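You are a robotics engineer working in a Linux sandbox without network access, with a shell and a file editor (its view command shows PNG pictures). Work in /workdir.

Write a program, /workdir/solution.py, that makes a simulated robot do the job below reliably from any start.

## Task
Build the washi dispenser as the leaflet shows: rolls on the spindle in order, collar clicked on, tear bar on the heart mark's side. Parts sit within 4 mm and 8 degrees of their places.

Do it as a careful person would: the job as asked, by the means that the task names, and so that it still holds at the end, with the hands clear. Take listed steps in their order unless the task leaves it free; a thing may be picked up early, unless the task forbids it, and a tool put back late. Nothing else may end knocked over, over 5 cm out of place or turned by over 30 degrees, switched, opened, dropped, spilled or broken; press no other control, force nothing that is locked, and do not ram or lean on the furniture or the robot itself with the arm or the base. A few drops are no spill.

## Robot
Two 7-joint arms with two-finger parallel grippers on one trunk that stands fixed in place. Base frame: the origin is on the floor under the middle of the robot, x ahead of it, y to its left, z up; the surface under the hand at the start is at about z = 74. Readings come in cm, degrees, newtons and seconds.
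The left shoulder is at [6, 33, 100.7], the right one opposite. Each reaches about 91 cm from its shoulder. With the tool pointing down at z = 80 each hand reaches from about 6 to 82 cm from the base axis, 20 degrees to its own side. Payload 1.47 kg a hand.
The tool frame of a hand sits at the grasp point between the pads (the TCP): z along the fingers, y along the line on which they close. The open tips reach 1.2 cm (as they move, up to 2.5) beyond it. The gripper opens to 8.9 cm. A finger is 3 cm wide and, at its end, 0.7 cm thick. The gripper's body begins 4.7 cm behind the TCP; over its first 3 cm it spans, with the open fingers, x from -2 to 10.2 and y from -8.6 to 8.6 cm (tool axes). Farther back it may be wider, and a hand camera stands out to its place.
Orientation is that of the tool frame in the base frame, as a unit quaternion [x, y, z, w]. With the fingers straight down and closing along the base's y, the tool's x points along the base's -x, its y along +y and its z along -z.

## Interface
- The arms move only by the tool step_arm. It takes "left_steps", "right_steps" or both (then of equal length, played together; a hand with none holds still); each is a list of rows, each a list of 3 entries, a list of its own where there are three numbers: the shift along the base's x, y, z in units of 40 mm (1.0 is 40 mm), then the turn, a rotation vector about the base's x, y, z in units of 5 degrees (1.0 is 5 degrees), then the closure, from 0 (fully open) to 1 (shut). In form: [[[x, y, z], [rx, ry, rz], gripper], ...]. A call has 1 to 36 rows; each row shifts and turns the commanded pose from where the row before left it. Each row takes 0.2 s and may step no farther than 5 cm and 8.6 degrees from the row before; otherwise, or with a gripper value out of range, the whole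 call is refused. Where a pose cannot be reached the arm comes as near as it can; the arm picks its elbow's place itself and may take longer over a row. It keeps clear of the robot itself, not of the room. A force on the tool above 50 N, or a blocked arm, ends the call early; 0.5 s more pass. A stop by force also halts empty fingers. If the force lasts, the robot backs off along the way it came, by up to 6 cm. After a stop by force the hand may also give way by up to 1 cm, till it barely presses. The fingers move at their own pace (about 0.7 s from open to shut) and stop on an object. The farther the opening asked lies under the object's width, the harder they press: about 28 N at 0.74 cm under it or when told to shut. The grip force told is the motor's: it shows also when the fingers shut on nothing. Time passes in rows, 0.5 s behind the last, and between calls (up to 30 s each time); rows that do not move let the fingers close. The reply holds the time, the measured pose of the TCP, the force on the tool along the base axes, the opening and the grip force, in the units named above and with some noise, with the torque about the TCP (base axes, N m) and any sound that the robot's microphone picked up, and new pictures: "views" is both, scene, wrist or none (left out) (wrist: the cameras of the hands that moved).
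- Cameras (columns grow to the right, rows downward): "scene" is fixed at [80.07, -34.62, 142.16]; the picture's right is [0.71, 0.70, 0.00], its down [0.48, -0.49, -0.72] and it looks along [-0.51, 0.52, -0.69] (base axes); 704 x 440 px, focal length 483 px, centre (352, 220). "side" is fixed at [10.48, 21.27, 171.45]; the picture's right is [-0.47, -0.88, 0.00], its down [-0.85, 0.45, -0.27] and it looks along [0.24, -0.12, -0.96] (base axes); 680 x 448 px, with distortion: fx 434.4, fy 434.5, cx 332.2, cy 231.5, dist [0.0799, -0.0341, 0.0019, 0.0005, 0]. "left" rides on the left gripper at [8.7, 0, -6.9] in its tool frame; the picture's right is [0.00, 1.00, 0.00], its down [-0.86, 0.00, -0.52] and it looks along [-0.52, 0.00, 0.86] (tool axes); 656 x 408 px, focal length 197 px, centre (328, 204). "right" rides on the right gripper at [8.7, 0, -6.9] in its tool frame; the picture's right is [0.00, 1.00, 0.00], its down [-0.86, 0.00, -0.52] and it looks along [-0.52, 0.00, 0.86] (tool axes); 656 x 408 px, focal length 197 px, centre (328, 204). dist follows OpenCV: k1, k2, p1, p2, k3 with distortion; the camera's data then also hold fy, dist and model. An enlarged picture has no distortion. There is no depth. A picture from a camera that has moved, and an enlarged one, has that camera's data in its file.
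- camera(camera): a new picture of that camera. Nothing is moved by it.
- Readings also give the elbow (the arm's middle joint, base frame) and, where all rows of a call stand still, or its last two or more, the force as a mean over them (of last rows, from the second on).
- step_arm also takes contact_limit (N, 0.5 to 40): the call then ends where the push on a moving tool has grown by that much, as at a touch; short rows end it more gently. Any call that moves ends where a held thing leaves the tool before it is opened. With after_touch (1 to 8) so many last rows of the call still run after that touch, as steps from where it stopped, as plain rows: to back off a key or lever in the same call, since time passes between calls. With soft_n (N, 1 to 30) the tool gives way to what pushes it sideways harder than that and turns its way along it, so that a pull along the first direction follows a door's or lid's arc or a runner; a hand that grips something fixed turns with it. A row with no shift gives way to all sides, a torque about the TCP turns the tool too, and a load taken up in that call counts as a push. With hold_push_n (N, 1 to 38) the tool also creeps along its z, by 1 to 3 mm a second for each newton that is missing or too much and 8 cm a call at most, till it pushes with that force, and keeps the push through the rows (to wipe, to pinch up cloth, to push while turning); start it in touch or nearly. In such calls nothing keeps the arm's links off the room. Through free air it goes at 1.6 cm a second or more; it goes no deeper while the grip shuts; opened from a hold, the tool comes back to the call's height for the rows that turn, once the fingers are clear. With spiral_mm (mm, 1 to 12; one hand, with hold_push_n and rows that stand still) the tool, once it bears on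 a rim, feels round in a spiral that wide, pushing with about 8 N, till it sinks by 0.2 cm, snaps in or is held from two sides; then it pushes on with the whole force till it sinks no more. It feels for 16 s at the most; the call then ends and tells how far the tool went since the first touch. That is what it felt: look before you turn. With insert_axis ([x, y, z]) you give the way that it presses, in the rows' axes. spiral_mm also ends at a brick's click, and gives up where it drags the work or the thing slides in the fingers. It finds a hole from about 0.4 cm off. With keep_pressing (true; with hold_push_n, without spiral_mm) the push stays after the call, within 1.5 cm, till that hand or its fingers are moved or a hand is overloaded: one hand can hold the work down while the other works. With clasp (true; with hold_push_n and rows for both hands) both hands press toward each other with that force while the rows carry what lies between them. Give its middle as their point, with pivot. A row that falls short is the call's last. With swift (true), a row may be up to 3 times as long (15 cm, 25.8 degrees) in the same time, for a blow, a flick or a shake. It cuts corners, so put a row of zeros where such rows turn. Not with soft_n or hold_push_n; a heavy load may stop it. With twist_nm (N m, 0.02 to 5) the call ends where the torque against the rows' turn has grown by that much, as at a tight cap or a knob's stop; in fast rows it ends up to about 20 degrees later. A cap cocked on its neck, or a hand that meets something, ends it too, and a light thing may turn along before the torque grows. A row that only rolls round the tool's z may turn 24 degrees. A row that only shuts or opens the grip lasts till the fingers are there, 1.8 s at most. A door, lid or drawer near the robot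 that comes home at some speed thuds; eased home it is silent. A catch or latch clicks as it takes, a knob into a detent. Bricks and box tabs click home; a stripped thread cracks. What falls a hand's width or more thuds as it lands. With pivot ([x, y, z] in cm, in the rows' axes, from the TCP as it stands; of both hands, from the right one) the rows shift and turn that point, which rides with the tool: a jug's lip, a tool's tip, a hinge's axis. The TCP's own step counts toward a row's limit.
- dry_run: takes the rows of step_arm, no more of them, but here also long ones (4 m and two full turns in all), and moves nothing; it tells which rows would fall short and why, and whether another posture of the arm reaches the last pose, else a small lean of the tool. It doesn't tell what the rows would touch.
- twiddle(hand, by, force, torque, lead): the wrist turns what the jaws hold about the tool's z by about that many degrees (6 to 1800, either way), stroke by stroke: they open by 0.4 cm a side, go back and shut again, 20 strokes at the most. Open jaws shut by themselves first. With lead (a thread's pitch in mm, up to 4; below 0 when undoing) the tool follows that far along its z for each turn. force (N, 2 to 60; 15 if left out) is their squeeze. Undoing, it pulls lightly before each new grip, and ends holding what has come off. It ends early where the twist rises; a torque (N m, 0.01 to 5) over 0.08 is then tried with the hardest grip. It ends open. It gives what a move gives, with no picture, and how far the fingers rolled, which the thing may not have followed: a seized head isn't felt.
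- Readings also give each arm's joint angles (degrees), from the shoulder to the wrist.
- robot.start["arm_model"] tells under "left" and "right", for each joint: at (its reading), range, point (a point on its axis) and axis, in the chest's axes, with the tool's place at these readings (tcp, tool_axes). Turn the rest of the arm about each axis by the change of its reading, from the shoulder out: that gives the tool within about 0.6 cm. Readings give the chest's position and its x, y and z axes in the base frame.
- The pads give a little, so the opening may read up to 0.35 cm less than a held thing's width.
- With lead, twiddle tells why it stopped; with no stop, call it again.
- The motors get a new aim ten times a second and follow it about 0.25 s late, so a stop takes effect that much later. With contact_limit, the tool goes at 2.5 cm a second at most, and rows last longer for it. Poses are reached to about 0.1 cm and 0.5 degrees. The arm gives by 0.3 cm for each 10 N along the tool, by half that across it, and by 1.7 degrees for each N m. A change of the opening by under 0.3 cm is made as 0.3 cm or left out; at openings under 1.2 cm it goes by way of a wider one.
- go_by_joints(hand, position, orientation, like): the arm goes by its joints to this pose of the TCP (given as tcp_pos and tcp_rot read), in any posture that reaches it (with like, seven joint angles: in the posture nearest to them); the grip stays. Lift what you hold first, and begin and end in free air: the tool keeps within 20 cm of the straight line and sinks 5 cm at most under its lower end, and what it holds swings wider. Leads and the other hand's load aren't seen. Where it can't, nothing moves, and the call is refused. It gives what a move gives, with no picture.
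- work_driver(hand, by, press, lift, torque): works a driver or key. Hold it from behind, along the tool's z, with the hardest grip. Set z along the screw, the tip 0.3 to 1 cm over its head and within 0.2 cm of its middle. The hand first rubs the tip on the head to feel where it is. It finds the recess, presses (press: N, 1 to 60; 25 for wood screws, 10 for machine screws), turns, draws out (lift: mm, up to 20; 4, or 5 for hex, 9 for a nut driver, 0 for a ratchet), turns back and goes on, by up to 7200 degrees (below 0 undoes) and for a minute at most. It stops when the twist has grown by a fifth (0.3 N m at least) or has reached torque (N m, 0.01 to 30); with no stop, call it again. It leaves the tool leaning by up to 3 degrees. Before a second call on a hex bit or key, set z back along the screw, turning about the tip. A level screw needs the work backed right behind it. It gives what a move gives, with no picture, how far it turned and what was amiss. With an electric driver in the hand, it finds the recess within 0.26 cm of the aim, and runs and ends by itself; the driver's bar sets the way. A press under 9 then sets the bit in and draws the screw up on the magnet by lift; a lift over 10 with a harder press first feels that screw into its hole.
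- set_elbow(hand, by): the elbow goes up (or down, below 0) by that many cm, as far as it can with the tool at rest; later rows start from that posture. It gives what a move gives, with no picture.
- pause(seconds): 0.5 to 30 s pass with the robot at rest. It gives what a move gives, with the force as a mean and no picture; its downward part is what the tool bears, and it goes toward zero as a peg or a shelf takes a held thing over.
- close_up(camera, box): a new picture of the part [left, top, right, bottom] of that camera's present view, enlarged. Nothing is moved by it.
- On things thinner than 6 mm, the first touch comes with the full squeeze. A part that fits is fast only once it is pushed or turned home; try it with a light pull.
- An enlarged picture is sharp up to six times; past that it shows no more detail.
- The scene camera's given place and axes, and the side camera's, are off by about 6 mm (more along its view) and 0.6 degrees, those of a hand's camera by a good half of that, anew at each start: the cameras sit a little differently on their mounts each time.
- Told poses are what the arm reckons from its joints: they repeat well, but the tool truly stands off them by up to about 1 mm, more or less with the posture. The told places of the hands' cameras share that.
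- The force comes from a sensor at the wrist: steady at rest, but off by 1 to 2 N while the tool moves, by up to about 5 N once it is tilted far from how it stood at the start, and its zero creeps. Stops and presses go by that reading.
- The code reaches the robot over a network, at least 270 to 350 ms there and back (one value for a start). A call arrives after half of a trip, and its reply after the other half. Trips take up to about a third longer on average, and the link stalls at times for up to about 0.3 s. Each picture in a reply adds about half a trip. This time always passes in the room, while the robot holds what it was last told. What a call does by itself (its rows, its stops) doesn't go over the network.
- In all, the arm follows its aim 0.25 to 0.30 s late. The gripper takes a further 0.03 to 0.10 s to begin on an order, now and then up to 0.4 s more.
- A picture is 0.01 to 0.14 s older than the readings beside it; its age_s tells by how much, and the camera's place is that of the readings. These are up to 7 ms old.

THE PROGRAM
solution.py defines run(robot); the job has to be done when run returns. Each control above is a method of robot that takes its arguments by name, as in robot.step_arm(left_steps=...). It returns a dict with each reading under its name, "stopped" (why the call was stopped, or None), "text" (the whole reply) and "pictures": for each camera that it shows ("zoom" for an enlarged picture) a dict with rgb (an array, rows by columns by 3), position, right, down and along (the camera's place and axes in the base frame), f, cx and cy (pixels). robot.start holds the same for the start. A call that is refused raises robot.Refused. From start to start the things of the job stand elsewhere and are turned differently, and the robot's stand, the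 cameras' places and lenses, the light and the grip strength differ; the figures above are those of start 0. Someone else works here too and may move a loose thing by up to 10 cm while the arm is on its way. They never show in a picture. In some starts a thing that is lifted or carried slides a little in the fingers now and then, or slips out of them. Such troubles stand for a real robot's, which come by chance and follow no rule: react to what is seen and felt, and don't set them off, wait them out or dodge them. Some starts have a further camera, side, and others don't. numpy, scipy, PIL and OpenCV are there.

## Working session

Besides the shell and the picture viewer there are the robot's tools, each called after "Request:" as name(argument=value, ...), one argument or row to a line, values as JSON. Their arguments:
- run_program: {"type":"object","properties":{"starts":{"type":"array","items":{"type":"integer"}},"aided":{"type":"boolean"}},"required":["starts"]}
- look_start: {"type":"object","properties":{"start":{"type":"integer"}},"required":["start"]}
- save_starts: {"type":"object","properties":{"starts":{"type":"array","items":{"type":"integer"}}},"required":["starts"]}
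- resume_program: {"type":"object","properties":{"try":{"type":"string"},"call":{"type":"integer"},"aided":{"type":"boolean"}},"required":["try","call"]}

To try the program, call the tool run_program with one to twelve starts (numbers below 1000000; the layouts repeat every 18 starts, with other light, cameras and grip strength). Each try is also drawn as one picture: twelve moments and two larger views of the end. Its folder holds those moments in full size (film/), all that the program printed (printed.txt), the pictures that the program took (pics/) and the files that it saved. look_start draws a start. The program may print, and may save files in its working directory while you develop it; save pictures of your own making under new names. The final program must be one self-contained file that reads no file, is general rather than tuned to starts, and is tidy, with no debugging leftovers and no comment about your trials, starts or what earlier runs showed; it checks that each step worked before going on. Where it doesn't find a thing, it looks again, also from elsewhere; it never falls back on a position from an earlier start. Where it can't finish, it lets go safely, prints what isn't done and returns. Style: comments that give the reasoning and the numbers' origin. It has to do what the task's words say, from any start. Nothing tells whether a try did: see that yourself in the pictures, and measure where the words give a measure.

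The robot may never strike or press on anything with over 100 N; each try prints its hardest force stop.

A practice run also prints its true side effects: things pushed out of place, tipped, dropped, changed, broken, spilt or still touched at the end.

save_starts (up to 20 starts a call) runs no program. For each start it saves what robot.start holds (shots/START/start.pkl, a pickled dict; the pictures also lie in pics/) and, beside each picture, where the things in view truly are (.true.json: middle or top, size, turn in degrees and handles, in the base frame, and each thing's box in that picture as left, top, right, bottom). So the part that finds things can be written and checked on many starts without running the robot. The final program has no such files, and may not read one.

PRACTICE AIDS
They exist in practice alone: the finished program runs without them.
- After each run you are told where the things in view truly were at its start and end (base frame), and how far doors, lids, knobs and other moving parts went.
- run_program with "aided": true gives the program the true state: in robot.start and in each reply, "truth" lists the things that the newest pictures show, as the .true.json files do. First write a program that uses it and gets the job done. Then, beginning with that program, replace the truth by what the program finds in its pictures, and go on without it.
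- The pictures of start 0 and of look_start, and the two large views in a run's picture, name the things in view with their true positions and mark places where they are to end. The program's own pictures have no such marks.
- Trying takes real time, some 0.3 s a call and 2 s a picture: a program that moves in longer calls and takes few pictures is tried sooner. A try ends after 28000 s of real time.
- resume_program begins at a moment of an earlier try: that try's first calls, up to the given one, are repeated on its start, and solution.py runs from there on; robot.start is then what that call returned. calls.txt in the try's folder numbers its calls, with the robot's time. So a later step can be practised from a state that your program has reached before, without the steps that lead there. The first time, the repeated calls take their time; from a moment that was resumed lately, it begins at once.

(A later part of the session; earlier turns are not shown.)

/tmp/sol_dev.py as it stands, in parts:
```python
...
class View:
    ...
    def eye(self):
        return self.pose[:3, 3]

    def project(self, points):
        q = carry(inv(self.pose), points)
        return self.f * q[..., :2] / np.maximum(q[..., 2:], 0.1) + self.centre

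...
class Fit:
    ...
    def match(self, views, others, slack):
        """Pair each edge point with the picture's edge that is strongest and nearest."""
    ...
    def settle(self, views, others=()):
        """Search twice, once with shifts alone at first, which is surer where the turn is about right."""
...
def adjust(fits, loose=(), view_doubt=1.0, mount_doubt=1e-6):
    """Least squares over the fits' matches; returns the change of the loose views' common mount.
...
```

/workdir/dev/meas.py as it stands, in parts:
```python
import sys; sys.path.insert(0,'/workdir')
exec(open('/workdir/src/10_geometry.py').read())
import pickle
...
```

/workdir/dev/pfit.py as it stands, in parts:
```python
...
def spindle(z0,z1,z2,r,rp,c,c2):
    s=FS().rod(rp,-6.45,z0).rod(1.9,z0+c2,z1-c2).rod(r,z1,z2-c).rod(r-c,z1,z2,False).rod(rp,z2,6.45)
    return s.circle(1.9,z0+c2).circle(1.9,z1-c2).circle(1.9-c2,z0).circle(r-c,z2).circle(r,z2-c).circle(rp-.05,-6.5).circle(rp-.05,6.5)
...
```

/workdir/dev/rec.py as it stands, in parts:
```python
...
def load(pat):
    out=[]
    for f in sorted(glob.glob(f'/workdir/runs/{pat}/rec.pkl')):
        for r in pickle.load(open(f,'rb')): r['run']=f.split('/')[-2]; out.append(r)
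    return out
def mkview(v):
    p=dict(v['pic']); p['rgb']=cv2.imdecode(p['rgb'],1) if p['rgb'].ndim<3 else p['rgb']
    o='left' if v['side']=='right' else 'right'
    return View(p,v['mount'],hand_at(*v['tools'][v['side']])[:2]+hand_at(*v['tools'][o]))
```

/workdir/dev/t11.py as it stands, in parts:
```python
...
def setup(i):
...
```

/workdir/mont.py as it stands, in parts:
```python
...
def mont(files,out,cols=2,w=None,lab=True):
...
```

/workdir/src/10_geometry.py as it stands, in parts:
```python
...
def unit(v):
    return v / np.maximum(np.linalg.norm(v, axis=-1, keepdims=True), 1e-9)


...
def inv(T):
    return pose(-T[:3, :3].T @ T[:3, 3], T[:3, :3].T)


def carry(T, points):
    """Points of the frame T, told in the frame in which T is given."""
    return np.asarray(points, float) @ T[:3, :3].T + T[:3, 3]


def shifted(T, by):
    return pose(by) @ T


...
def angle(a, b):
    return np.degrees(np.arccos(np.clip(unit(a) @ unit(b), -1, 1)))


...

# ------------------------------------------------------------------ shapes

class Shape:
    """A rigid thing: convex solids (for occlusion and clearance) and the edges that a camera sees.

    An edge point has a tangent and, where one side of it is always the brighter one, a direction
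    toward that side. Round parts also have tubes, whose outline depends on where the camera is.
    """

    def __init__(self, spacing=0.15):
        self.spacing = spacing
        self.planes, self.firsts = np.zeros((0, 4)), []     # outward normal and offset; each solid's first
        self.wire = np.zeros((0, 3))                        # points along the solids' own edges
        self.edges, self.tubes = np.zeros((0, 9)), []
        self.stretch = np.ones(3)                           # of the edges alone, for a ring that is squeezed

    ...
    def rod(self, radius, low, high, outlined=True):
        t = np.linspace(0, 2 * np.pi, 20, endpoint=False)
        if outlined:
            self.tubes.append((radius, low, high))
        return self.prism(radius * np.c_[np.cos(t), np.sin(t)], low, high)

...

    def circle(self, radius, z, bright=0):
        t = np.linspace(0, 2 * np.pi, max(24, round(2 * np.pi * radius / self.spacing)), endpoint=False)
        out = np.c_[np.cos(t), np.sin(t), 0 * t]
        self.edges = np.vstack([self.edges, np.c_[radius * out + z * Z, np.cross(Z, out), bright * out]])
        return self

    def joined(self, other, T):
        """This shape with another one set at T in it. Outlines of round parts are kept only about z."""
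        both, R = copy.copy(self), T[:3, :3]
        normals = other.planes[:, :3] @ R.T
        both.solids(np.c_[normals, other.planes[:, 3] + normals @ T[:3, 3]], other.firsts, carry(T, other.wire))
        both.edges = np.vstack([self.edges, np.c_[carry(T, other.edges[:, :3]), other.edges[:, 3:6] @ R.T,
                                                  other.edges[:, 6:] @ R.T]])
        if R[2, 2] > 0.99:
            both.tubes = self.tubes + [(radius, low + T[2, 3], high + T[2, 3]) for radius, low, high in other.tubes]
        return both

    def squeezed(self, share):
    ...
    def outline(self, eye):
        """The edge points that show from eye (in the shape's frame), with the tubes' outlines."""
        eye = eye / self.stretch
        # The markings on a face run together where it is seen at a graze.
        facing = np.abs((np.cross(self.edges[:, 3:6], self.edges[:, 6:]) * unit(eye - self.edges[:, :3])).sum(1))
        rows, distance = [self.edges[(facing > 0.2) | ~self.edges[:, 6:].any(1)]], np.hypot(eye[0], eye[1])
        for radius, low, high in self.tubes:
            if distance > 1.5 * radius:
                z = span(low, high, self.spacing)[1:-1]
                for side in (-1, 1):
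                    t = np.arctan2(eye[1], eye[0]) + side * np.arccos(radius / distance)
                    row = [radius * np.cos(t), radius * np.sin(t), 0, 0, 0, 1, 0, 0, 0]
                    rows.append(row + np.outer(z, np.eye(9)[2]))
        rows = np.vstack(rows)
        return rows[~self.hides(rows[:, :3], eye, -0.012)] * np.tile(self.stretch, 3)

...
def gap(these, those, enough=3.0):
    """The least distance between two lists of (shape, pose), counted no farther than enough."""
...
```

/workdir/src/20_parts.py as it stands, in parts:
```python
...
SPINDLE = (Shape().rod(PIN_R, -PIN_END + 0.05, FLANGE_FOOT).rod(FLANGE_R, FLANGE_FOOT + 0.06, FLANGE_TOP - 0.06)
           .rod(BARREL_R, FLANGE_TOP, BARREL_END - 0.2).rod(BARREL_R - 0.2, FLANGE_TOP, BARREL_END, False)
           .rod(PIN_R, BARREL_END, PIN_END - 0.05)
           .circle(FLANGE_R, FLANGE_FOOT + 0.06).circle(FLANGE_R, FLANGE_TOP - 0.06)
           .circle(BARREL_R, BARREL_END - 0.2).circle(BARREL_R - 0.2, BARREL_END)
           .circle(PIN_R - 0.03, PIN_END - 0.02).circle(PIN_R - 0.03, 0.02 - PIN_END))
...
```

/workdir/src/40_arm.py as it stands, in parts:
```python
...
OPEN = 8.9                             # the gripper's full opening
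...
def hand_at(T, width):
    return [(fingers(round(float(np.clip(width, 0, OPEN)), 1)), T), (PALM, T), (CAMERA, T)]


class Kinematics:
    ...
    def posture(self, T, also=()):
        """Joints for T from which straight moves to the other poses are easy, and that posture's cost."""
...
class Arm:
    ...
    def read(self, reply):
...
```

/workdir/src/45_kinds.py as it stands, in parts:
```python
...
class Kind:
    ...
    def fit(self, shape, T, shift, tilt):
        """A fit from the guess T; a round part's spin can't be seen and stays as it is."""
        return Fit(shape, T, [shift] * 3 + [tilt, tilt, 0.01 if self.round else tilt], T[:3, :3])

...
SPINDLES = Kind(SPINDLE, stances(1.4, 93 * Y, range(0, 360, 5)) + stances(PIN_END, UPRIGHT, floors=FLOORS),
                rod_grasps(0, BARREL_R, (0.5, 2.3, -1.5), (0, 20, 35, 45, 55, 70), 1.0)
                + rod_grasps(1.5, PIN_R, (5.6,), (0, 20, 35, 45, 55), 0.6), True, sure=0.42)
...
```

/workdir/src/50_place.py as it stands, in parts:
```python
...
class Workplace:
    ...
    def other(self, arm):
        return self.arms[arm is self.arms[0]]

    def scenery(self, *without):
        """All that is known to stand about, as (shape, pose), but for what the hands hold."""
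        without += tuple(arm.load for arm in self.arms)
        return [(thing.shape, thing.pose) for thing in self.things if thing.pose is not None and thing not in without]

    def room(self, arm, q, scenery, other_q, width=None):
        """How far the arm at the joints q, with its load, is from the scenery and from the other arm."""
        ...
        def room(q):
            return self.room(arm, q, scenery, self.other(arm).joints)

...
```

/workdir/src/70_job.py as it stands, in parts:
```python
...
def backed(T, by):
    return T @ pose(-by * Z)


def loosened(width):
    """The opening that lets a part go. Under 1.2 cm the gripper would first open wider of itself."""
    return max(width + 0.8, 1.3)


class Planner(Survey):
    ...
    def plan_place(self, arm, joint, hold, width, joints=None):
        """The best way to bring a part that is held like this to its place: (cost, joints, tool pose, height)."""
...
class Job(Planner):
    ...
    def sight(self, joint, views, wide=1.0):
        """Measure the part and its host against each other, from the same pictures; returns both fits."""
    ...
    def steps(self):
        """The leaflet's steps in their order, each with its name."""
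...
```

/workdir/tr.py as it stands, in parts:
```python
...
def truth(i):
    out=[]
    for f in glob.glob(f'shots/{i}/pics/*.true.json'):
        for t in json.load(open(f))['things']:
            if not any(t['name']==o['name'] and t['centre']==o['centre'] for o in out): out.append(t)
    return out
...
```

```bash
cd /workdir; cat dev/tail.py dev/lg.sh dev/env.py dev/rec.py dev/fake.py dev/t11.py mk.sh; ls runs; df -h . | tail -1
```

```text
# ---- dev only
import pickle,time,os,re,traceback
np.set_printoptions(precision=2,suppress=True,linewidth=200)
_L=open('log.txt','w'); _N=[0]; _T=[0]; _t0=time.time(); _REC=[]
def log(*a): print(f'[{_T[0]:.0f}s #{_N[0]}]',*a,file=_L,flush=True)
class Proxy:
    def __init__(s,r): s._r=r; s.start=r.start; s.Refused=r.Refused
    def __getattr__(s,n):
        f=getattr(s._r,n)
        def g(**k):
            _N[0]+=1; r=f(**k); _T[0]=r.get('time',_T[0])
            t=r['text']
            if n in('step_arm','go_by_joints','pause'):
                x=[l for l in t.split('\n') if not re.match(r'(time|left_|right_|chest|left joints|right joints|stopped in row \d+ \(\w+ hand\): the force on the tool changed)',l) and l.strip()]
                if x: log('  TEXT',n,x)
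            if n=='close_up': s.last=r['pictures']['zoom']
            return r
        return g
def _overlay(view,items,others=(),text=''):
    im=np.uint8(view.rgb[:,:,::-1]).copy()
    for sh,T in items:
        for u in view.trace(sh,T,[o for o in others if o[0] is not sh]+[o for o in items if o[0] is not sh])[1]: cv2.circle(im,tuple(int(a) for a in np.round(u*8)),6,(0,255,0),-1,shift=3)
    cv2.putText(im,text,(4,400),0,.55,(0,0,255),2)
    return im
def wrap(cls,name):
    def deco(f):
        old=getattr(cls,name); setattr(cls,name,lambda s,*a,**k:f(old,s,*a,**k))
    return deco
@wrap(Arm,'line')
def _(old,s,T,*a,**k):
    r=old(s,T,*a,**k); log('  line',s.side,T[:3,3],'err',s.tool[:3,3]-T[:3,3],rotvec(s.tool[:3,:3]@T[:3,:3].T),'F',s.reply[s.side+'_ft_force'],'w',s.width,str(s.reply['stopped'] or '')[:18]); return r
@wrap(Arm,'swing_to')
def _(old,s,q,*a,**k):
    r=old(s,q,*a,**k); log('  swing',s.side,s.tool[:3,3],np.degrees(s.joints).round(),'dq',np.degrees(np.abs(s.joints-q).max()).round(1)); return r
@wrap(Arm,'open_to')
def _(old,s,w):
    r=old(s,w); log('  open',s.side,round(w,2),'->',s.width,s.reply[s.side+'_gripper_force'],'F',s.reply[s.side+'_ft_force']); return r
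_V=[]
@wrap(Workplace,'look')
def _(old,s,arm,*a,**k):
    v=old(s,arm,*a,**k); v.n=_N[0]; v.rec=dict(pic={**s.robot.last,'rgb':cv2.imencode('.jpg',s.robot.last['rgb'],[1,97])[1]},side=arm.side,mount=arm.mount,tools={x.side:(x.tool,x.width) for x in s.arms}); _V.append(v); del _V[:-3]; return v
@wrap(Survey,'examine')
def _(old,s,arm,part,guess,*a,**k):
    f,v=old(s,arm,part,guess,*a,**k)
    log('examine',part.name,round(f.score,2),f.count,f.pose[:3,3],f.pose[:3,2],'d',np.array(apart(f.pose,guess)))
    cv2.imwrite(f'o{v.n:03d}_{part.name.split()[0]}.jpg',_overlay(v,[(part.shape,f.pose)],s.screens_of(part),f'{v.n} {part.name} {f.score:.2f}'))
    _REC.append(dict(what='examine',name=part.name,n=v.n,view=v.rec,pose=f.pose,guess=guess,score=f.score))
    return f,v
@wrap(Job,'sight')
def _(old,s,joint,V,*x):
    p0,h0=joint.part.pose,joint.host.pose; held=[a.side for a in s.arms if a.load is joint.part]
    a,b=old(s,joint,V,*x)
    g=joint.part.kind.nearest(a.pose,b.pose@joint.place)
    log('sight' if held else 'CONFIRM',joint.part.name,len(V),round(a.score,2),a.count,a.change,'| host',round(b.score,2),b.count,b.change,'| obs',[(v.pose-v.told@v.rec['mount'])[:3,3] for v in V][1:],'' if held else ('ERR',(a.pose-g)[:3,3],round(apart(a.pose,g)[1],1)))
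    for v in V: cv2.imwrite(f'o{v.n:03d}_{"sight" if held else "conf"}.jpg',_overlay(v,[(a.shape,a.pose),(joint.host.shape,b.pose)],s.screens_of(joint.host,joint.part),f'{v.n} {joint.part.name} {a.score:.2f} {b.score:.2f}'))
    _REC.append(dict(what='sight',held=held,name=joint.part.name,hostname=joint.host.name,n=V[0].n,views=[v.rec for v in V],pose=a.pose,host=b.pose,guess=p0,hostguess=h0,place=joint.place,score=(a.score,b.score)))
    return a,b
@wrap(Planner,'plan_pick')
def _(old,s,joint,*a,**k):
    t=time.time(); r=old(s,joint,*a,**k); g=r[2]
    log('PLAN',joint.part.name,r[0].side,np.degrees(r[1]).round(),'w',g.width,'G',g.tool[:3,3],g.tool[:3,2],'open',r[4],f'{time.time()-t:.1f}s'); return r
@wrap(Job,'lower')
def _(old,s,arm,joint,goal,height):
    r=old(s,arm,joint,goal,height); log('LOWER',joint.part.name,r,'height',height,'off',arm.tool[:3,3]-goal[:3,3]); return r
@wrap(Survey,'calibrate')
def _(old,s,arm):
    r=old(s,arm); log('CAL',arm.side,arm.mount[:3,3],rotvec(arm.mount),s.base.pose[:3,3]); return r
_rc=roll_colour
def roll_colour(view,T):
    k=_rc(view,T)
    face = np.sign(T[:3, 2] @ (view.eye - T[:3, 3])) * ROLL_H / 2; t = np.linspace(0, 2 * np.pi, 60)
    core, tape = (carry(T, np.c_[r * np.cos(t), r * np.sin(t), face + 0 * t]) for r in (1.625, 1.9))
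    log('colour',list(ROLL_COLOURS)[k],np.median(view.colours(tape)/(view.colours(core)+1),axis=0),np.median(view.colours(core),axis=0)); return k
@wrap(Job,'insist')
def _(old,s,action):
    log('STEP',action.args[0].part.name if hasattr(action,'args') else action.__name__); return old(s,action)
@wrap(Arm,'rows')
def _(old,s,rows,**k):
    r=old(s,rows,**k)
    if 'hold_push_n' in k: log('  push',k,s.tool[:3,3],s.reply[s.side+'_ft_force'])
    return r
_ti=Trouble.__init__
def _init(s,*a): log('TROUBLE',*a); _ti(s,*a)
Trouble.__init__=_init
_run=run
def run(robot):
    try: _run(Proxy(robot))
    except Exception: log(traceback.format_exc()); print(traceback.format_exc()[-500:])
    finally:
        pickle.dump(_REC,open('rec.pkl','wb')); log('END real',round(time.time()-_t0))
#!/bin/bash
# lg.sh run pattern
grep -E "$2" runs/$1/log.txt | sed -e 's/array(//g' -e 's/  */ /g' -e 's/\[ /[/g' -e 's/ \]/]/g' -e 's/0\.\([0-9]\)/.\1/g' | cut -c1-${3:-210}
import sys,glob,pickle,json,time; sys.path.insert(0,'/workdir')
for _f in sorted(glob.glob('/workdir/src/*.py')): exec(compile(open(_f).read(),_f,'exec'))
from mont import mont
np.set_printoptions(precision=2,suppress=True,linewidth=160)
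def overlay(view,items,others=(),text=''):
    im=np.uint8(view.rgb[:,:,::-1]).copy()
    for sh,T in items:
        for u in view.trace(sh,T,[o for o in others if o[0] is not sh])[1]: cv2.circle(im,tuple(int(a) for a in np.round(u*8)),7,(0,255,0),-1,shift=3)
    cv2.putText(im,text,(4,400),0,.55,(0,0,255),2)
    return im
exec(open('/workdir/dev/env.py').read())
def load(pat):
    out=[]
    for f in sorted(glob.glob(f'/workdir/runs/{pat}/rec.pkl')):
        for r in pickle.load(open(f,'rb')): r['run']=f.split('/')[-2]; out.append(r)
    return out
def mkview(v):
    p=dict(v['pic']); p['rgb']=cv2.imdecode(p['rgb'],1) if p['rgb'].ndim<3 else p['rgb']
    o='left' if v['side']=='right' else 'right'
    return View(p,v['mount'],hand_at(*v['tools'][v['side']])[:2]+hand_at(*v['tools'][o]))
# kinematic stand-in for the robot, to check planning offline
class Fake:
    class Refused(Exception): pass
    def __init__(s,i):
        s.start=pickle.load(open(f'/workdir/shots/{i}/start.pkl','rb')); s.r=dict(s.start)
        s.k={h:Kinematics(s.start['arm_model'][h],pose(s.start['chest position'])) for h in('left','right')}; s.n=0
    def set(s,h,q):
        T=s.k[h].forward(q)[0]; s.r=dict(s.r)
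        s.r[h+'_joint angles']=list(np.degrees(q)); s.r[h+'_tcp_pos']=T[:3,3]; s.r[h+'_tcp_rot']=Rotation.from_matrix(T[:3,:3]).as_quat(); s.r['stopped']=None
        return s.r
    def go_by_joints(s,hand,position,orientation,like):
        s.n+=1
        if VERB: print('   go',hand,np.array(position),np.round(like))
        return s.set(hand,np.radians(like))
VERB=True
# offline planning check with true poses
exec(open('/workdir/dev/env.py').read()); exec(open('/workdir/dev/fake.py').read()); VERB=False
from tr import truth
def setup(i):
    j=Job(Fake(i)); j.find_board(); tr=truth(i)
    b=[t for t in tr if t['name']=='dispenser kit board'][0]['centre']
    j.set_board(pose([b[0],b[1],75])); j.base.pose=pose([b[0]-5,b[1],77])
    for p in j.cheeks+[j.bar]: p.pose=p.places[0]
    def disc_pose(t):
        c=np.array(t['centre']); R=np.eye(3)
        if t['tilt']>8:
            d=c[:2]-b[:2]; out=np.r_[np.sign(d)*(np.abs(d)>[14.9,27.9]),0]
            R=turn(t['tilt']*unit(np.cross(Z,out)))
        else: c[2]=round(c[2]-t['size'][2]/2)+t['size'][2]/2
        return pose(c,R)
    for p,t in zip(j.rolls,[t for t in tr if t['name']=='washi roll']): p.pose=disc_pose(t)
    j.collar.pose=disc_pose([t for t in tr if t['name']=='spindle collar'][0])
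    t=[t for t in tr if t['name']=='roll spindle'][0]
    j.spindle.pose=pose(t['centre'],turn((t['yaw']-90)*Z)@turn(t['tilt']*Y)) if SIGN else None
    for a in j.arms: a.read(j.robot.set(a.side,a.rest)); a.aim=a.tool
    j.find_heart=lambda:None
    return j
SIGN=1
if __name__=='__main__':
  for i in map(int,sys.argv[1:]):
    j=setup(i); print('==',i,j.spindle.pose[:3,3],j.spindle.pose[:3,2])
    for name,act in j.steps():
        if 'click' in name: j.spindle.kind,j.spindle.shape=LOADEDS,LOADED
        if not hasattr(act,'args'): continue
        joint=act.args[0]; p=joint.part
        if p.pose is None: print('  no',p.name); continue
        t=time.time()
        try:
            arm,q,g,S,op=j.plan_pick(joint); p.pose=p.pose@S; T=p.pose@g.tool
            j.travel(arm,q); arm.width=g.width; 
            q1=arm.kin.solve(shifted(T,6.5*Z),q,0)[0]; arm.read(j.robot.set(arm.side,q1)); arm.width=g.width
            arm.ask(g.width-g.squeeze); arm.take(p,inv(g.tool)); j.robot.r[arm.side+'_gripper_width']=g.width
            c,q2,T2,h=j.plan_place(arm,joint,arm.hold,arm.width); j.travel(arm,q2)
            ob=j.post_observer(arm,joint,(arm.tool,T2,backed(T2,5)))
            e=carry(ob[0].tool,CAMERA_AT)-joint.pose[:3,3] if ob else None
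            print(f'  {p.name:12s}',arm.side[0],'w',g.width,'pitch',round(angle(g.tool[:3,2],-Z)),'tilt',round(angle(T[:3,2],-Z)),round(angle(T2[:3,2],-Z)),'op',round(op-g.width,1),'h',round(h,1),'cost',round(c,1),'az',round(heading(carry(arm.tool,CAMERA_AT)-joint.pose[:3,3])),(round(heading(e)),round(90-angle(e,Z))) if ob else 'NO OBS',f'{time.time()-t:.1f}s')
            arm.load=None; j.robot.r[arm.side+'_gripper_width']=8.87; arm.width=8.87
        except Trouble as x:
            print('  TROUBLE',p.name,x)
            for a in j.arms: a.load=None; j.robot.r[a.side+'_gripper_width']=8.87; a.read(j.robot.set(a.side,a.rest))
        p.pose=joint.pose
        if joint.host is not j.stand: joint.host.shape=joint.host.shape.joined(p.shape,joint.place); p.pose=None
#!/bin/bash
cd /workdir; cat src/*.py dev/tail.py > solution.py; python3 -c "import ast;ast.parse(open('solution.py').read())" && python3 -m pyflakes solution.py 2>/dev/null | grep -v "redefinition\|imported but"
002_start4
003_start13
004_start13
005_start13
006_start13
007_start1
007_start4
008_start117
008_start138
008_start161
008_start18
008_start38
008_start57
008_start78
008_start98
009_start13
010_start13
011_start13
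012_start13
013_start13
013_start200
013_start201
013_start202
013_start203
013_start204
/dev/vda        252G  2.3G   79G   3% /
```

```bash
cd /workdir; dev/lg.sh 013_start202 "examine|TROUBLE|STEP|PLAN|CAL" 200 | head -50; ls runs/013_start202 | head -80
```

```text
[0s #0] STEP survey
[25s #11] CAL left [.18 .14 -.34] [-.03 .09 -.26] [34.19 2.06 77.]
[46s #22] CAL right [.09 .22 -.41] [.25 -.04 -.05] [34.18 1.93 77.]
[53s #26] examine first cheek .63 317 [36.13 21.49 76.77] [0. -0. 1.] d [.07 .15]
[53s #27] examine second cheek .65 317 [3.14 21.44 76.79] [-0. -0. 1.] d [.11 .07]
[53s #28] examine tear bar .74 276 [45.65 21.28 76.17] [-0. -.01 1.] d [.38 .63]
[53s #33] examine pink roll .8 284 [32.73 -9.28 75.76] [0. 0. 1.] d [1.08 .06]
[53s #34] examine pink roll .87 286 [52.33 -9.2 75.8] [0. -0. 1.] d [1.07 .19]
[53s #35] examine pink roll .79 286 [36.06 -19.69 75.71] [-0. 0. 1.] d [1.05 .12]
[53s #36] examine pink roll .84 288 [27.99 -25.9 75.74] [0. -0. 1.] d [1.24 .14]
[53s #37] examine black roll .79 288 [23.75 -7.45 75.57] [-.48 -0. .88] d [.17 2.61]
[53s #38] examine collar .7 226 [44.58 5.76 75.04] [-.07 -.15 .99] d [.45 9.49]
[53s #39] examine spindle .21 348 [22.69 25.04 76.4] [-.02 1. -.03] d [.39 1.59]
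[53s #40] examine spindle .2 352 [22.78 22.4 76.55] [-.02 1. -.04] d [.21 1.44]
[53s #41] examine spindle .22 345 [22.58 28.6 76.21] [-.02 1. -.04] d [.47 1.66]
[53s #41] STEP spindle
[53s #46] examine spindle .21 348 [22.72 24.91 76.45] [-.02 1. -.03] d [.27 1.64]
[53s #47] examine spindle .55 365 [41.15 5.45 76.36] [-.07 .99 -.07] d [.17 1.66]
[53s #47] TROUBLE there is no way to take the spindle
[53s #48] examine first cheek .62 317 [36.13 21.49 76.77] [-0. -0. 1.] d [.03 .04]
[53s #49] examine second cheek .65 317 [3.14 21.45 76.77] [-0. -0. 1.] d [.03 .04]
[53s #50] examine tear bar .75 276 [45.65 21.27 76.19] [-0. -.01 1.] d [.37 .1]
[53s #51] examine pink roll .83 288 [28. -25.88 75.78] [0. -0. 1.] d [.04 .11]
[53s #52] examine teal roll .8 286 [36.07 -19.67 75.75] [-0. -0. 1.] d [0. .12]
[53s #53] examine orange roll .86 286 [52.32 -9.2 75.82] [0. -0. 1.] d [.09 .08]
[53s #54] examine purple roll .8 285 [32.74 -9.27 75.79] [0. -0. 1.] d [.04 .11]
[53s #55] examine black roll .8 288 [23.74 -7.45 75.56] [-.48 -0. .88] d [.11 .06]
[53s #56] examine collar .7 212 [44.56 5.7 75.45] [-.06 -.15 .99] d [.44 .81]
[53s #57] examine spindle .53 367 [41.18 5.42 76.73] [-.07 1. -.07] d [.07 .14]
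[53s #57] TROUBLE there is no way to take the spindle
[53s #58] examine first cheek .61 317 [36.13 21.5 76.76] [0. -0. 1.] d [.01 .07]
[53s #59] examine second cheek .65 317 [3.14 21.44 76.78] [-0. -0. 1.] d [.04 .01]
[53s #60] examine tear bar .74 276 [45.65 21.29 76.15] [-0. -.01 1.] d [.41 .15]
[53s #61] examine pink roll .83 288 [28. -25.88 75.78] [0. -0. 1.] d [.04 .03]
[53s #62] examine teal roll .79 286 [36.07 -19.68 75.74] [-0. 0. 1.] d [.01 .05]
[53s #63] examine orange roll .87 286 [52.33 -9.2 75.82] [0. -0. 1.] d [.07 .04]
[53s #64] examine purple roll .8 285 [32.74 -9.27 75.78] [0. -0. 1.] d [.04 .12]
[53s #65] examine black roll .78 288 [23.75 -7.45 75.57] [-.48 -0. .88] d [.09 .06]
[53s #66] examine collar .71 211 [44.56 5.69 75.49] [-.05 -.15 .99] d [.39 .16]
[53s #67] examine spindle .54 367 [41.17 5.43 76.6] [-.07 1. -.07] d [.15 .03]
[53s #67] TROUBLE there is no way to take the spindle
[53s #68] examine first cheek .64 302 [36.13 21.51 76.75] [0. -0. 1.] d [.01 .01]
[53s #69] examine second cheek .65 317 [3.14 21.45 76.77] [-0. -0. 1.] d [.03 .01]
[53s #70] examine tear bar .74 276 [45.65 21.28 76.18] [-0. -.01 1.] d [.37 .12]
[53s #71] examine pink roll .83 288 [28.01 -25.88 75.78] [-0. -0. 1.] d [.04 .06]
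[53s #72] examine teal roll .78 286 [36.07 -19.67 75.74] [-0. -0. 1.] d [.01 .04]
[53s #73] examine orange roll .86 286 [52.32 -9.2 75.82] [0. -0. 1.] d [.08 .06]
[53s #74] examine purple roll .81 285 [32.74 -9.27 75.79] [-0. -0. 1.] d [.05 .14]
[53s #75] examine black roll .79 288 [23.75 -7.45 75.58] [-.48 -0. .88] d [.09 .03]
[53s #76] examine collar .7 213 [44.55 5.67 75.63] [-.05 -.15 .99] d [.24 .29]
calls.txt
film
film.png
log.txt
o026_first.jpg
o027_second.jpg
o028_tear.jpg
o033_pink.jpg
o034_pink.jpg
o035_pink.jpg
o036_pink.jpg
o037_black.jpg
o038_collar.jpg
o039_spindle.jpg
o040_spindle.jpg
o041_spindle.jpg
o046_spindle.jpg
o047_spindle.jpg
o048_first.jpg
o049_second.jpg
o050_tear.jpg
o051_pink.jpg
o052_teal.jpg
o053_orange.jpg
o054_purple.jpg
o055_black.jpg
o056_collar.jpg
o057_spindle.jpg
o058_first.jpg
o059_second.jpg
o060_tear.jpg
o061_pink.jpg
o062_teal.jpg
o063_orange.jpg
o064_purple.jpg
o065_black.jpg
o066_collar.jpg
o067_spindle.jpg
o068_first.jpg
o069_second.jpg
o070_tear.jpg
o071_pink.jpg
o072_teal.jpg
o073_orange.jpg
o074_purple.jpg
o075_black.jpg
o076_collar.jpg
o077_spindle.jpg
o078_first.jpg
o079_second.jpg
o080_tear.jpg
o081_pink.jpg
o082_teal.jpg
o083_orange.jpg
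o084_purple.jpg
o085_black.jpg
o086_collar.jpg
o087_spindle.jpg
o088_first.jpg
o089_second.jpg
o090_tear.jpg
o091_pink.jpg
o092_teal.jpg
o093_orange.jpg
o094_purple.jpg
o095_black.jpg
o096_collar.jpg
o097_spindle.jpg
pics
printed.txt
rec.pkl
solution.py
```

```bash
cd /workdir; cat tr.py mont.py; python3 -c "
from tr import truth
for t in truth(4): print(t)
" | cut -c1-260
```

```text
import json,glob
def truth(i):
    out=[]
    for f in glob.glob(f'shots/{i}/pics/*.true.json'):
        for t in json.load(open(f))['things']:
            if not any(t['name']==o['name'] and t['centre']==o['centre'] for o in out): out.append(t)
    return out
if __name__=='__main__':
  for i in range(18):
    print('==',i)
    for t in sorted(truth(i),key=lambda t:t['name']):
        if any(k in t['name'] for k in('dispenser','washi','spindle','tear')):
            print('  ',t['name'][-9:],t['centre'],t.get('size'),t.get('yaw'),t.get('tilt') or '')
import sys,cv2,numpy as np
def mont(files,out,cols=2,w=None,lab=True):
    ims=[]
    for f in files:
        im=cv2.imread(f) if isinstance(f,str) else f
        if w: im=cv2.resize(im,(w,int(im.shape[0]*w/im.shape[1])),interpolation=cv2.INTER_AREA)
        if lab and isinstance(f,str): cv2.putText(im,f.split('/')[-1][:-4],(4,14),0,.5,(0,0,255),1)
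        ims.append(im)
    H=max(i.shape[0] for i in ims);W=max(i.shape[1] for i in ims)
    rows=(len(ims)+cols-1)//cols
    M=np.zeros((rows*H,cols*W,3),np.uint8)
    for k,im in enumerate(ims): M[k//cols*H:k//cols*H+im.shape[0],k%cols*W:k%cols*W+im.shape[1]]=im
    cv2.imwrite(out,M)
if __name__=='__main__':
    mont(sys.argv[4:],sys.argv[1],int(sys.argv[2]),int(sys.argv[3]) or None)
{'name': 'dispenser cheek', 'centre': [30.2, 21.4, 78.7], 'size': [8.6, 0.6, 6.7], 'yaw': -90.0, 'tilt': 0, 'foot_top_z': [75.3, 82.0], 'box': [359, 286, 375, 318]}
{'name': 'dispenser cheek', 'centre': [36.2, 21.4, 78.7], 'size': [8.6, 0.6, 6.7], 'yaw': -90.0, 'tilt': 0, 'foot_top_z': [75.3, 82.0], 'box': [335, 282, 352, 314]}
{'name': 'tear bar', 'centre': [45.7, 21.0, 76.5], 'size': [12.8, 0.3, 2.2], 'yaw': -90.0, 'tilt': 0, 'foot_top_z': [75.4, 77.6], 'box': [297, 290, 321, 315]}
{'name': 'roll spindle', 'centre': [41.2, 5.3, 76.7], 'size': [3.8, 3.8, 13.0], 'yaw': 6.0, 'tilt': 93, 'foot_top_z': [73.7, 79.7], 'box': [340, 272, 363, 290]}
{'name': 'washi roll', 'centre': [27.9, -25.9, 75.8], 'size': [4.2, 4.2, 1.5], 'yaw': 40.0, 'tilt': 0, 'foot_top_z': [75.0, 76.5], 'box': [423, 258, 436, 267]}
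{'name': 'washi roll', 'centre': [36.0, -19.7, 75.8], 'size': [4.2, 4.2, 1.5], 'yaw': 47.0, 'tilt': 0, 'foot_top_z': [75.0, 76.5], 'box': [391, 260, 406, 269]}
{'name': 'washi roll', 'centre': [52.3, -9.3, 75.8], 'size': [4.2, 4.2, 1.5], 'yaw': 104.0, 'tilt': 0, 'foot_top_z': [75.0, 76.5], 'box': [328, 263, 342, 271]}
{'name': 'washi roll', 'centre': [32.7, -9.3, 75.8], 'size': [4.2, 4.2, 1.5], 'yaw': 76.0, 'tilt': 0, 'foot_top_z': [75.0, 76.5], 'box': [390, 271, 405, 278]}
{'name': 'washi roll', 'centre': [23.7, -7.4, 75.7], 'size': [4.2, 4.2, 1.5], 'yaw': -8.0, 'tilt': 29, 'foot_top_z': [73.9, 77.4], 'box': [419, 276, 435, 290]}
{'name': 'spindle collar', 'centre': [44.5, 5.5, 75.6], 'size': [3.8, 3.8, 1.2], 'yaw': 20.0, 'tilt': 0, 'foot_top_z': [75.0, 76.2], 'box': [332, 283, 344, 291]}
{'name': 'dispenser kit board', 'centre': [39.2, 2.0, 75.4], 'size': [56.0, 30.0, 2.8], 'yaw': -90.0, 'tilt': 0, 'foot_top_z': [74.0, 76.8], 'box': [274, 255, 436, 340]}
{'name': 'dispenser base', 'centre': [34.2, 2.0, 76.0], 'size': [14.4, 10.4, 2.0], 'yaw': -90.0, 'tilt': 0, 'foot_top_z': [75.0, 77.0], 'box': [352, 273, 406, 301]}
{'name': 'dispenser leaflet', 'centre': [71.1, 7.1, 87.3], 'size': [42.0, 19.3, 26.5], 'yaw': -100.0, 'tilt': 0, 'foot_top_z': [74.0, 100.5], 'box': [174, 179, 322, 299]}
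{'name': 'yellow t-shirt', 'centre': [61.4, 43.3, 77.7], 'corners': [[51.6, 43.0, 74.8], [64.0, 34.0, 74.7], [68.8, 46.0, 81.0], [62.6, 52.1, 75.4]], 'top_z': 84.4, 'own_corners': [[62.8, 38.4, 74.5], [56.8, 40.2, 74.6], [52.7, 43.1, 74.5], [62.7, 46.8, 74.6]]
{'name': 't-shirt basket', 'centre': [60.2, 43.0, 77.2], 'size': [25.0, 19.0, 6.5], 'yaw': 0.0, 'tilt': 0, 'foot_top_z': [74.0, 80.5], 'box': [136, 290, 275, 362]}
```

```bash
cd /workdir; python3 mont.py v/a.png 2 656 runs/013_start202/o038_collar.jpg runs/013_start202/o047_spindle.jpg runs/013_start202/o056_collar.jpg runs/013_start202/o057_spindle.jpg
```

```text
(no output)
```

View /workdir/v/a.png

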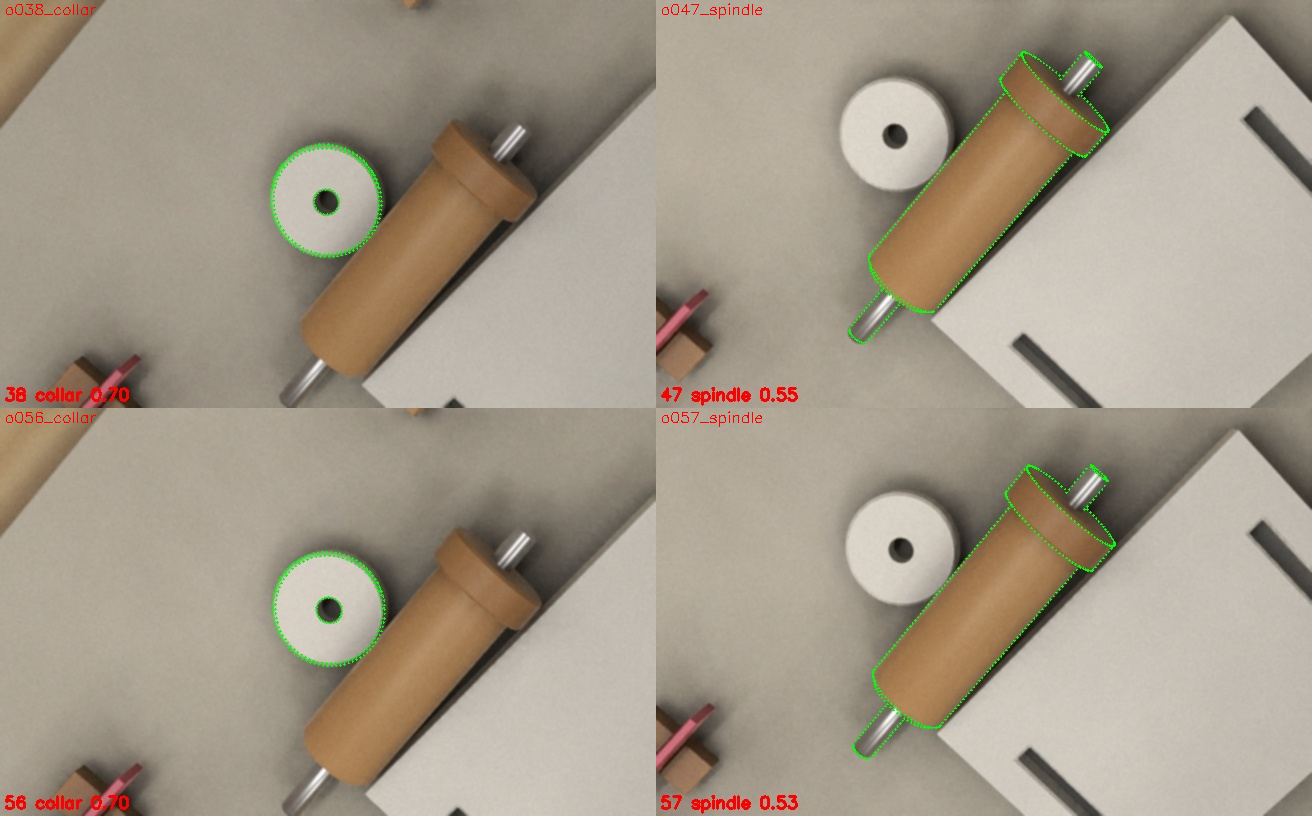

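```bash
cd /workdir; cat > dev/t16.py <<'E'
__name__='x'; exec(open('/workdir/dev/t11.py').read())
j=setup(4); print(j.spindle.pose)
R=[r for r in pickle.load(open('runs/013_start202/rec.pkl','rb')) if r['n']==57][0]
for tag,T in (('true',j.spindle.pose),('meas',R['pose'])):
    j.spindle.pose=T; part=j.spindle; scen=j.scenery(part); names=[t.name for t in j.things if t.pose is not None and t is not part]
    print(tag,T[:3,3],T[:3,2])
    joint=j.steps()[1][1].args[0]
    for g in part.kind.grasps:
        best=(-9,)
        for S in part.kind.spins:
            G=T@S@g.tool
            if G[2,2]>-.3: continue
            op=loosened(g.width)
            gs=[gap(hand_at(G,g.width)+hand_at(G,op)+hand_at(backed(G,2.5),op),[s],1.5) for s in scen]
            if min(gs)>best[0]: best=(round(min(gs),2),names[int(np.argmin(gs))],G)
        if best[0]>-.2:
            G=best[2]; o=[]
            for a in j.arms:
                q,c=a.kin.posture(backed(G,6),(G,shifted(G,6*Z)))
                o.append((round(c,1), q is not None and round(j.room(a,q,j.scenery(),j.other(a).rest,OPEN),1), round(j.plan_place(a,joint,inv(g.tool),g.width)[0],1)))
            print(g.width,g.tool[:3,3],round(angle(g.tool[:3,2],-Z)),best[:2],o)
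E
python3 dev/t16.py
```

```text
[[-0.01  0.99  0.1  41.2 ]
 [ 0.05  0.1  -0.99  5.3 ]
 [-1.    0.   -0.05 76.7 ]
 [ 0.    0.    0.    1.  ]]
true [41.2  5.3 76.7] [ 0.1  -0.99 -0.05]
0.8 [ 1.89 -0.    7.26] 35 (np.float64(0.39), 'board') [(inf, False, np.float64(1.1)), (np.float64(1.3), np.float64(1.2), np.float64(1.1))]
0.8 [2.02 0.   6.77] 45 (np.float64(0.26), 'base') [(np.float64(2.3), 3.0, np.float64(1.2)), (np.float64(1.5), 3.0, np.float64(1.1))]
0.8 [ 2.02 -0.    6.77] 45 (np.float64(0.35), 'base') [(inf, False, np.float64(1.2)), (np.float64(1.3), np.float64(2.0), np.float64(1.1))]
meas [41.18  5.42 76.73] [-0.07  1.   -0.07]
0.8 [2.02 0.   6.77] 45 (np.float64(-0.15), 'first cheek') [(np.float64(1.4), np.float64(0.0), np.float64(1.2)), (inf, False, np.float64(1.1))]
0.8 [ 2.02 -0.    6.77] 45 (np.float64(0.1), 'first cheek') [(np.float64(1.2), np.float64(0.5), np.float64(1.2)), (inf, False, np.float64(1.1))]
```

```bash
cd /workdir; cat > dev/t17.py <<'E'
exec(open('/workdir/dev/rec.py').read())
R=load('01[23]*')
recs=[]
for r in R:
    if r['name']!='spindle': continue
    if r['what']=='examine' and r['score']>.4 and abs(r['pose'][2,2])<.5 and r['n']<60: recs.append((mkview(r['view']),r['pose'],r['run'],r['n']))
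    if r['what']=='sight' and r['hostname']=='stand':
        for v in r['views']: recs.append((mkview(v),r['pose'],r['run'],r['n']))
print(len(recs))
def mk(p):
    s=(Shape().rod(p['pr'],-6.45,p['ff']).rod(p['fr'],p['ff']+p['fc'],p['ft']-p['fc']).rod(p['br'],p['ft'],p['be']-p['bc']).rod(p['br']-p['bc2'],p['ft'],p['be'],False).rod(p['pr'],p['be'],6.45))
    s.circle(p['fr'],p['ff']+p['fc']).circle(p['fr'],p['ft']-p['fc'])
    s.circle(p['br'],p['be']-p['bc']).circle(p['br']-p['bc2'],p['be'])
    s.circle(p['pr']-p['pc'],6.48).circle(p['pr']-p['pc'],-6.48)
    return s
p=dict(pr=.4,ff=-5.15,ft=-3.95,fr=1.9,fc=.06,br=1.5,be=3.95,bc=.2,bc2=.2,pc=.03)
fits=[SPINDLES.fit(SPINDLE,T,.3,2).settle([v]) for v,T,_,_ in recs]
print(np.array([f.score for f in fits]))
def ev(p):
    s=mk(p); o=[]
    for f0,(v,*_) in zip(fits,recs):
        f=SPINDLES.fit(s,f0.pose,.3,2)
        for sl in(1.8,1.3): f.match([v],(),sl); adjust([f])
        f.match([v],(),1.3); o.append(f.score)
    return np.mean(o)
best=ev(p); print(best)
for it in range(2):
  for k in p:
    for d in(.03,-.03):
        while True:
            q={**p,k:p[k]+d}
            if q['fc']<0 or q['pc']<0: break
            e=ev(q)
            if e<=best+.001: break
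            p,best=q,e
  print({k:round(v,2) for k,v in p.items()},best,flush=True)
s=mk(p); ims=[]
for f0,(v,*_) in list(zip(fits,recs))[:9]:
    f=SPINDLES.fit(s,f0.pose,.3,2).settle([v]); im=np.uint8(v.rgb[:,:,::-1]).copy()
    for _,pts,pix,n,w in f.matches:
        for u,ww in zip(v.project(carry(f.pose,pts)),w): cv2.circle(im,tuple(int(a) for a in np.round(u*8)),8,(0,255,0) if ww>.4 else (0,0,255),-1,shift=3)
    ims.append(im)
mont(ims[:6],'v/a.png',2)
E
time python3 dev/t17.py
```

```text
38
[0.46 0.57 0.39 0.53 0.43 0.49 0.58 0.58 0.45 0.65 0.49 0.56 0.53 0.69 0.46 0.53 0.53 0.52 0.62 0.54 0.46 0.56 0.24 0.27 0.23 0.26 0.51 0.5  0.48 0.52 0.57
 0.52 0.49 0.5  0.47 0.58 0.49 0.49]
0.49227172060847285
{'pr': 0.4, 'ff': -5.15, 'ft': -3.95, 'fr': 1.9, 'fc': 0.06, 'br': 1.5, 'be': 3.92, 'bc': 0.2, 'bc2': 0.23, 'pc': 0.03} 0.5041737936163331
{'pr': 0.4, 'ff': -5.15, 'ft': -3.95, 'fr': 1.87, 'fc': 0.06, 'br': 1.5, 'be': 3.92, 'bc': 0.26, 'bc2': 0.23, 'pc': 0.06} 0.516158577795473
real	0m19.498s
user	0m26.091s
sys	0m0.850s
```

View /workdir/v/a.png

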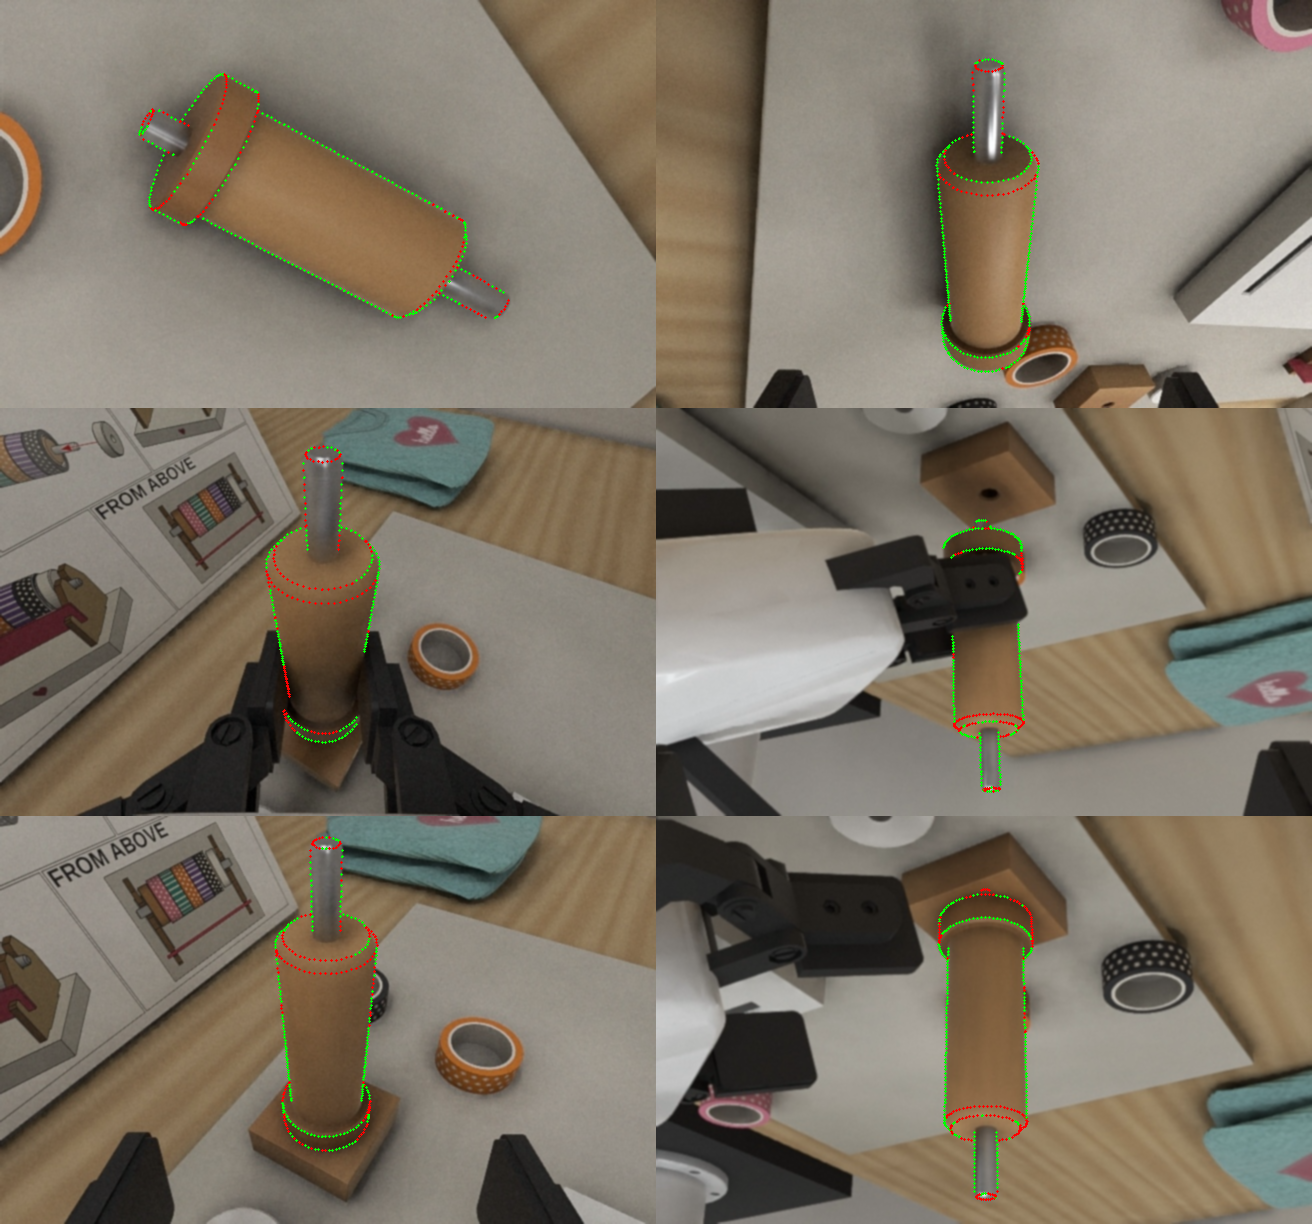

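```bash
cd /workdir; python3 - <<'E'
import re
p='src/10_geometry.py'; s=open(p).read()
s=s.replace('''    toward that side. Round parts also have tubes, whose outline depends on where the camera is.
''','''    toward that side. Round parts also have tubes and soft rims, which show only where they make the outline.
''')
s=s.replace('''        self.edges, self.tubes = np.zeros((0, 9)), []
''','''        self.edges, self.tubes, self.rims = np.zeros((0, 9)), [], []
''')
s=s.replace('''    def circle(self, radius, z, bright=0):
        t = np.linspace(0, 2 * np.pi, max(24, round(2 * np.pi * radius / self.spacing)), endpoint=False)
        out = np.c_[np.cos(t), np.sin(t), 0 * t]
        self.edges = np.vstack([self.edges, np.c_[radius * out + z * Z, np.cross(Z, out), bright * out]])
        return self
''','''    def circle(self, radius, z, bright=0):
        self.edges = np.vstack([self.edges, ring(radius, z, self.spacing, bright)])
        return self

    def rim(self, radius, z, face, rounding):
        """The rounded edge between a tube and its end, which faces up (1) or down (-1)."""
        self.rims.append((ring(radius - rounding, z - face * rounding, self.spacing), face, rounding))
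        return self
''')
s=s.replace('''# ------------------------------------------------------------------ shapes
''','''# ------------------------------------------------------------------ shapes

def ring(radius, z, spacing, bright=0):
    """Edge points round the z axis."""
    t = np.linspace(0, 2 * np.pi, max(24, round(2 * np.pi * radius / spacing)), endpoint=False)
    out = np.c_[np.cos(t), np.sin(t), 0 * t]
    return np.c_[radius * out + z * Z, np.cross(Z, out), bright * out]

''')
s=s.replace('''            both.tubes = self.tubes + [(radius, low + T[2, 3], high + T[2, 3]) for radius, low, high in other.tubes]
''','''            both.tubes = self.tubes + [(radius, low + T[2, 3], high + T[2, 3]) for radius, low, high in other.tubes]
            both.rims = self.rims + [(core + T[2, 3] * np.eye(9)[2], *rest) for core, *rest in other.rims]
''')
s=s.replace('''        rows = np.vstack(rows)
        return rows[''','''        for core, face, rounding in self.rims:
            # The outline runs where the surface is square to the line of sight.
            normals = face * unit(np.cross(core[:, 3:6], eye - core[:, :3]))
            normals *= np.sign(normals[:, 2:]) * face
            rows.append((core + np.pad(rounding * normals, ((0, 0), (0, 6))))[(normals * core[:, :3])[:, :2].sum(1) > 0])
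        rows = np.vstack(rows)
        return rows[''')
s=s.replace("normals = face * unit(np.cross(core[:, 3:6], eye - core[:, :3]))\n            normals *= np.sign(normals[:, 2:]) * face","normals = unit(np.cross(core[:, 3:6], eye - core[:, :3]))\n            normals *= face * np.sign(normals[:, 2:])")
open(p,'w').write(s)
E
python3 - <<'E'
s=open('/workdir/dev/t17.py').read()
a=s.index('def mk(p)'); b=s.index('fits=[')
s=s[:a]+'''def mk(p):
    s=(Shape().rod(p['pr'],-6.5+p['pc'],p['ff']).rod(p['fr'],p['ff']+p['fc'],p['ft']-p['fc']).rod(p['br'],p['ft'],p['be']-p['bc']).rod(p['pr'],p['be']-p['bc'],6.5-p['pc']))
    s.rim(p['fr'],p['ff'],-1,p['fc']).rim(p['fr'],p['ft'],1,p['fc']).rim(p['br'],p['be'],1,p['bc'])
    s.rim(p['pr'],6.5,1,p['pc']).rim(p['pr'],-6.5,-1,p['pc'])
    return s
p=dict(pr=.4,ff=-5.15,ft=-3.95,fr=1.9,fc=.06,br=1.5,be=3.95,bc=.2,pc=.05)
'''+s[b:]
open('/workdir/dev/t17.py','w').write(s.replace("print(np.array([f.score for f in fits]))","ok=[f.score>.35 for f in fits]; recs=[r for r,o in zip(recs,ok) if o]; fits=[r for r,o in zip(fits,ok) if o]").replace("mont(ims[:6],'v/a.png',2)","mont(ims[:4],'v/a.png',2)"))
E
python3 dev/t17.py
```

```text
38
0.5991555478750165
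{'pr': 0.4, 'ff': -5.06, 'ft': -3.95, 'fr': 1.87, 'fc': 0.06, 'br': 1.5, 'be': 3.89, 'bc': 0.23, 'pc': 0.08} 0.6220780077120449
{'pr': 0.4, 'ff': -5.09, 'ft': -3.95, 'fr': 1.87, 'fc': 0.06, 'br': 1.5, 'be': 3.89, 'bc': 0.26, 'pc': 0.08} 0.6249115202232188
```

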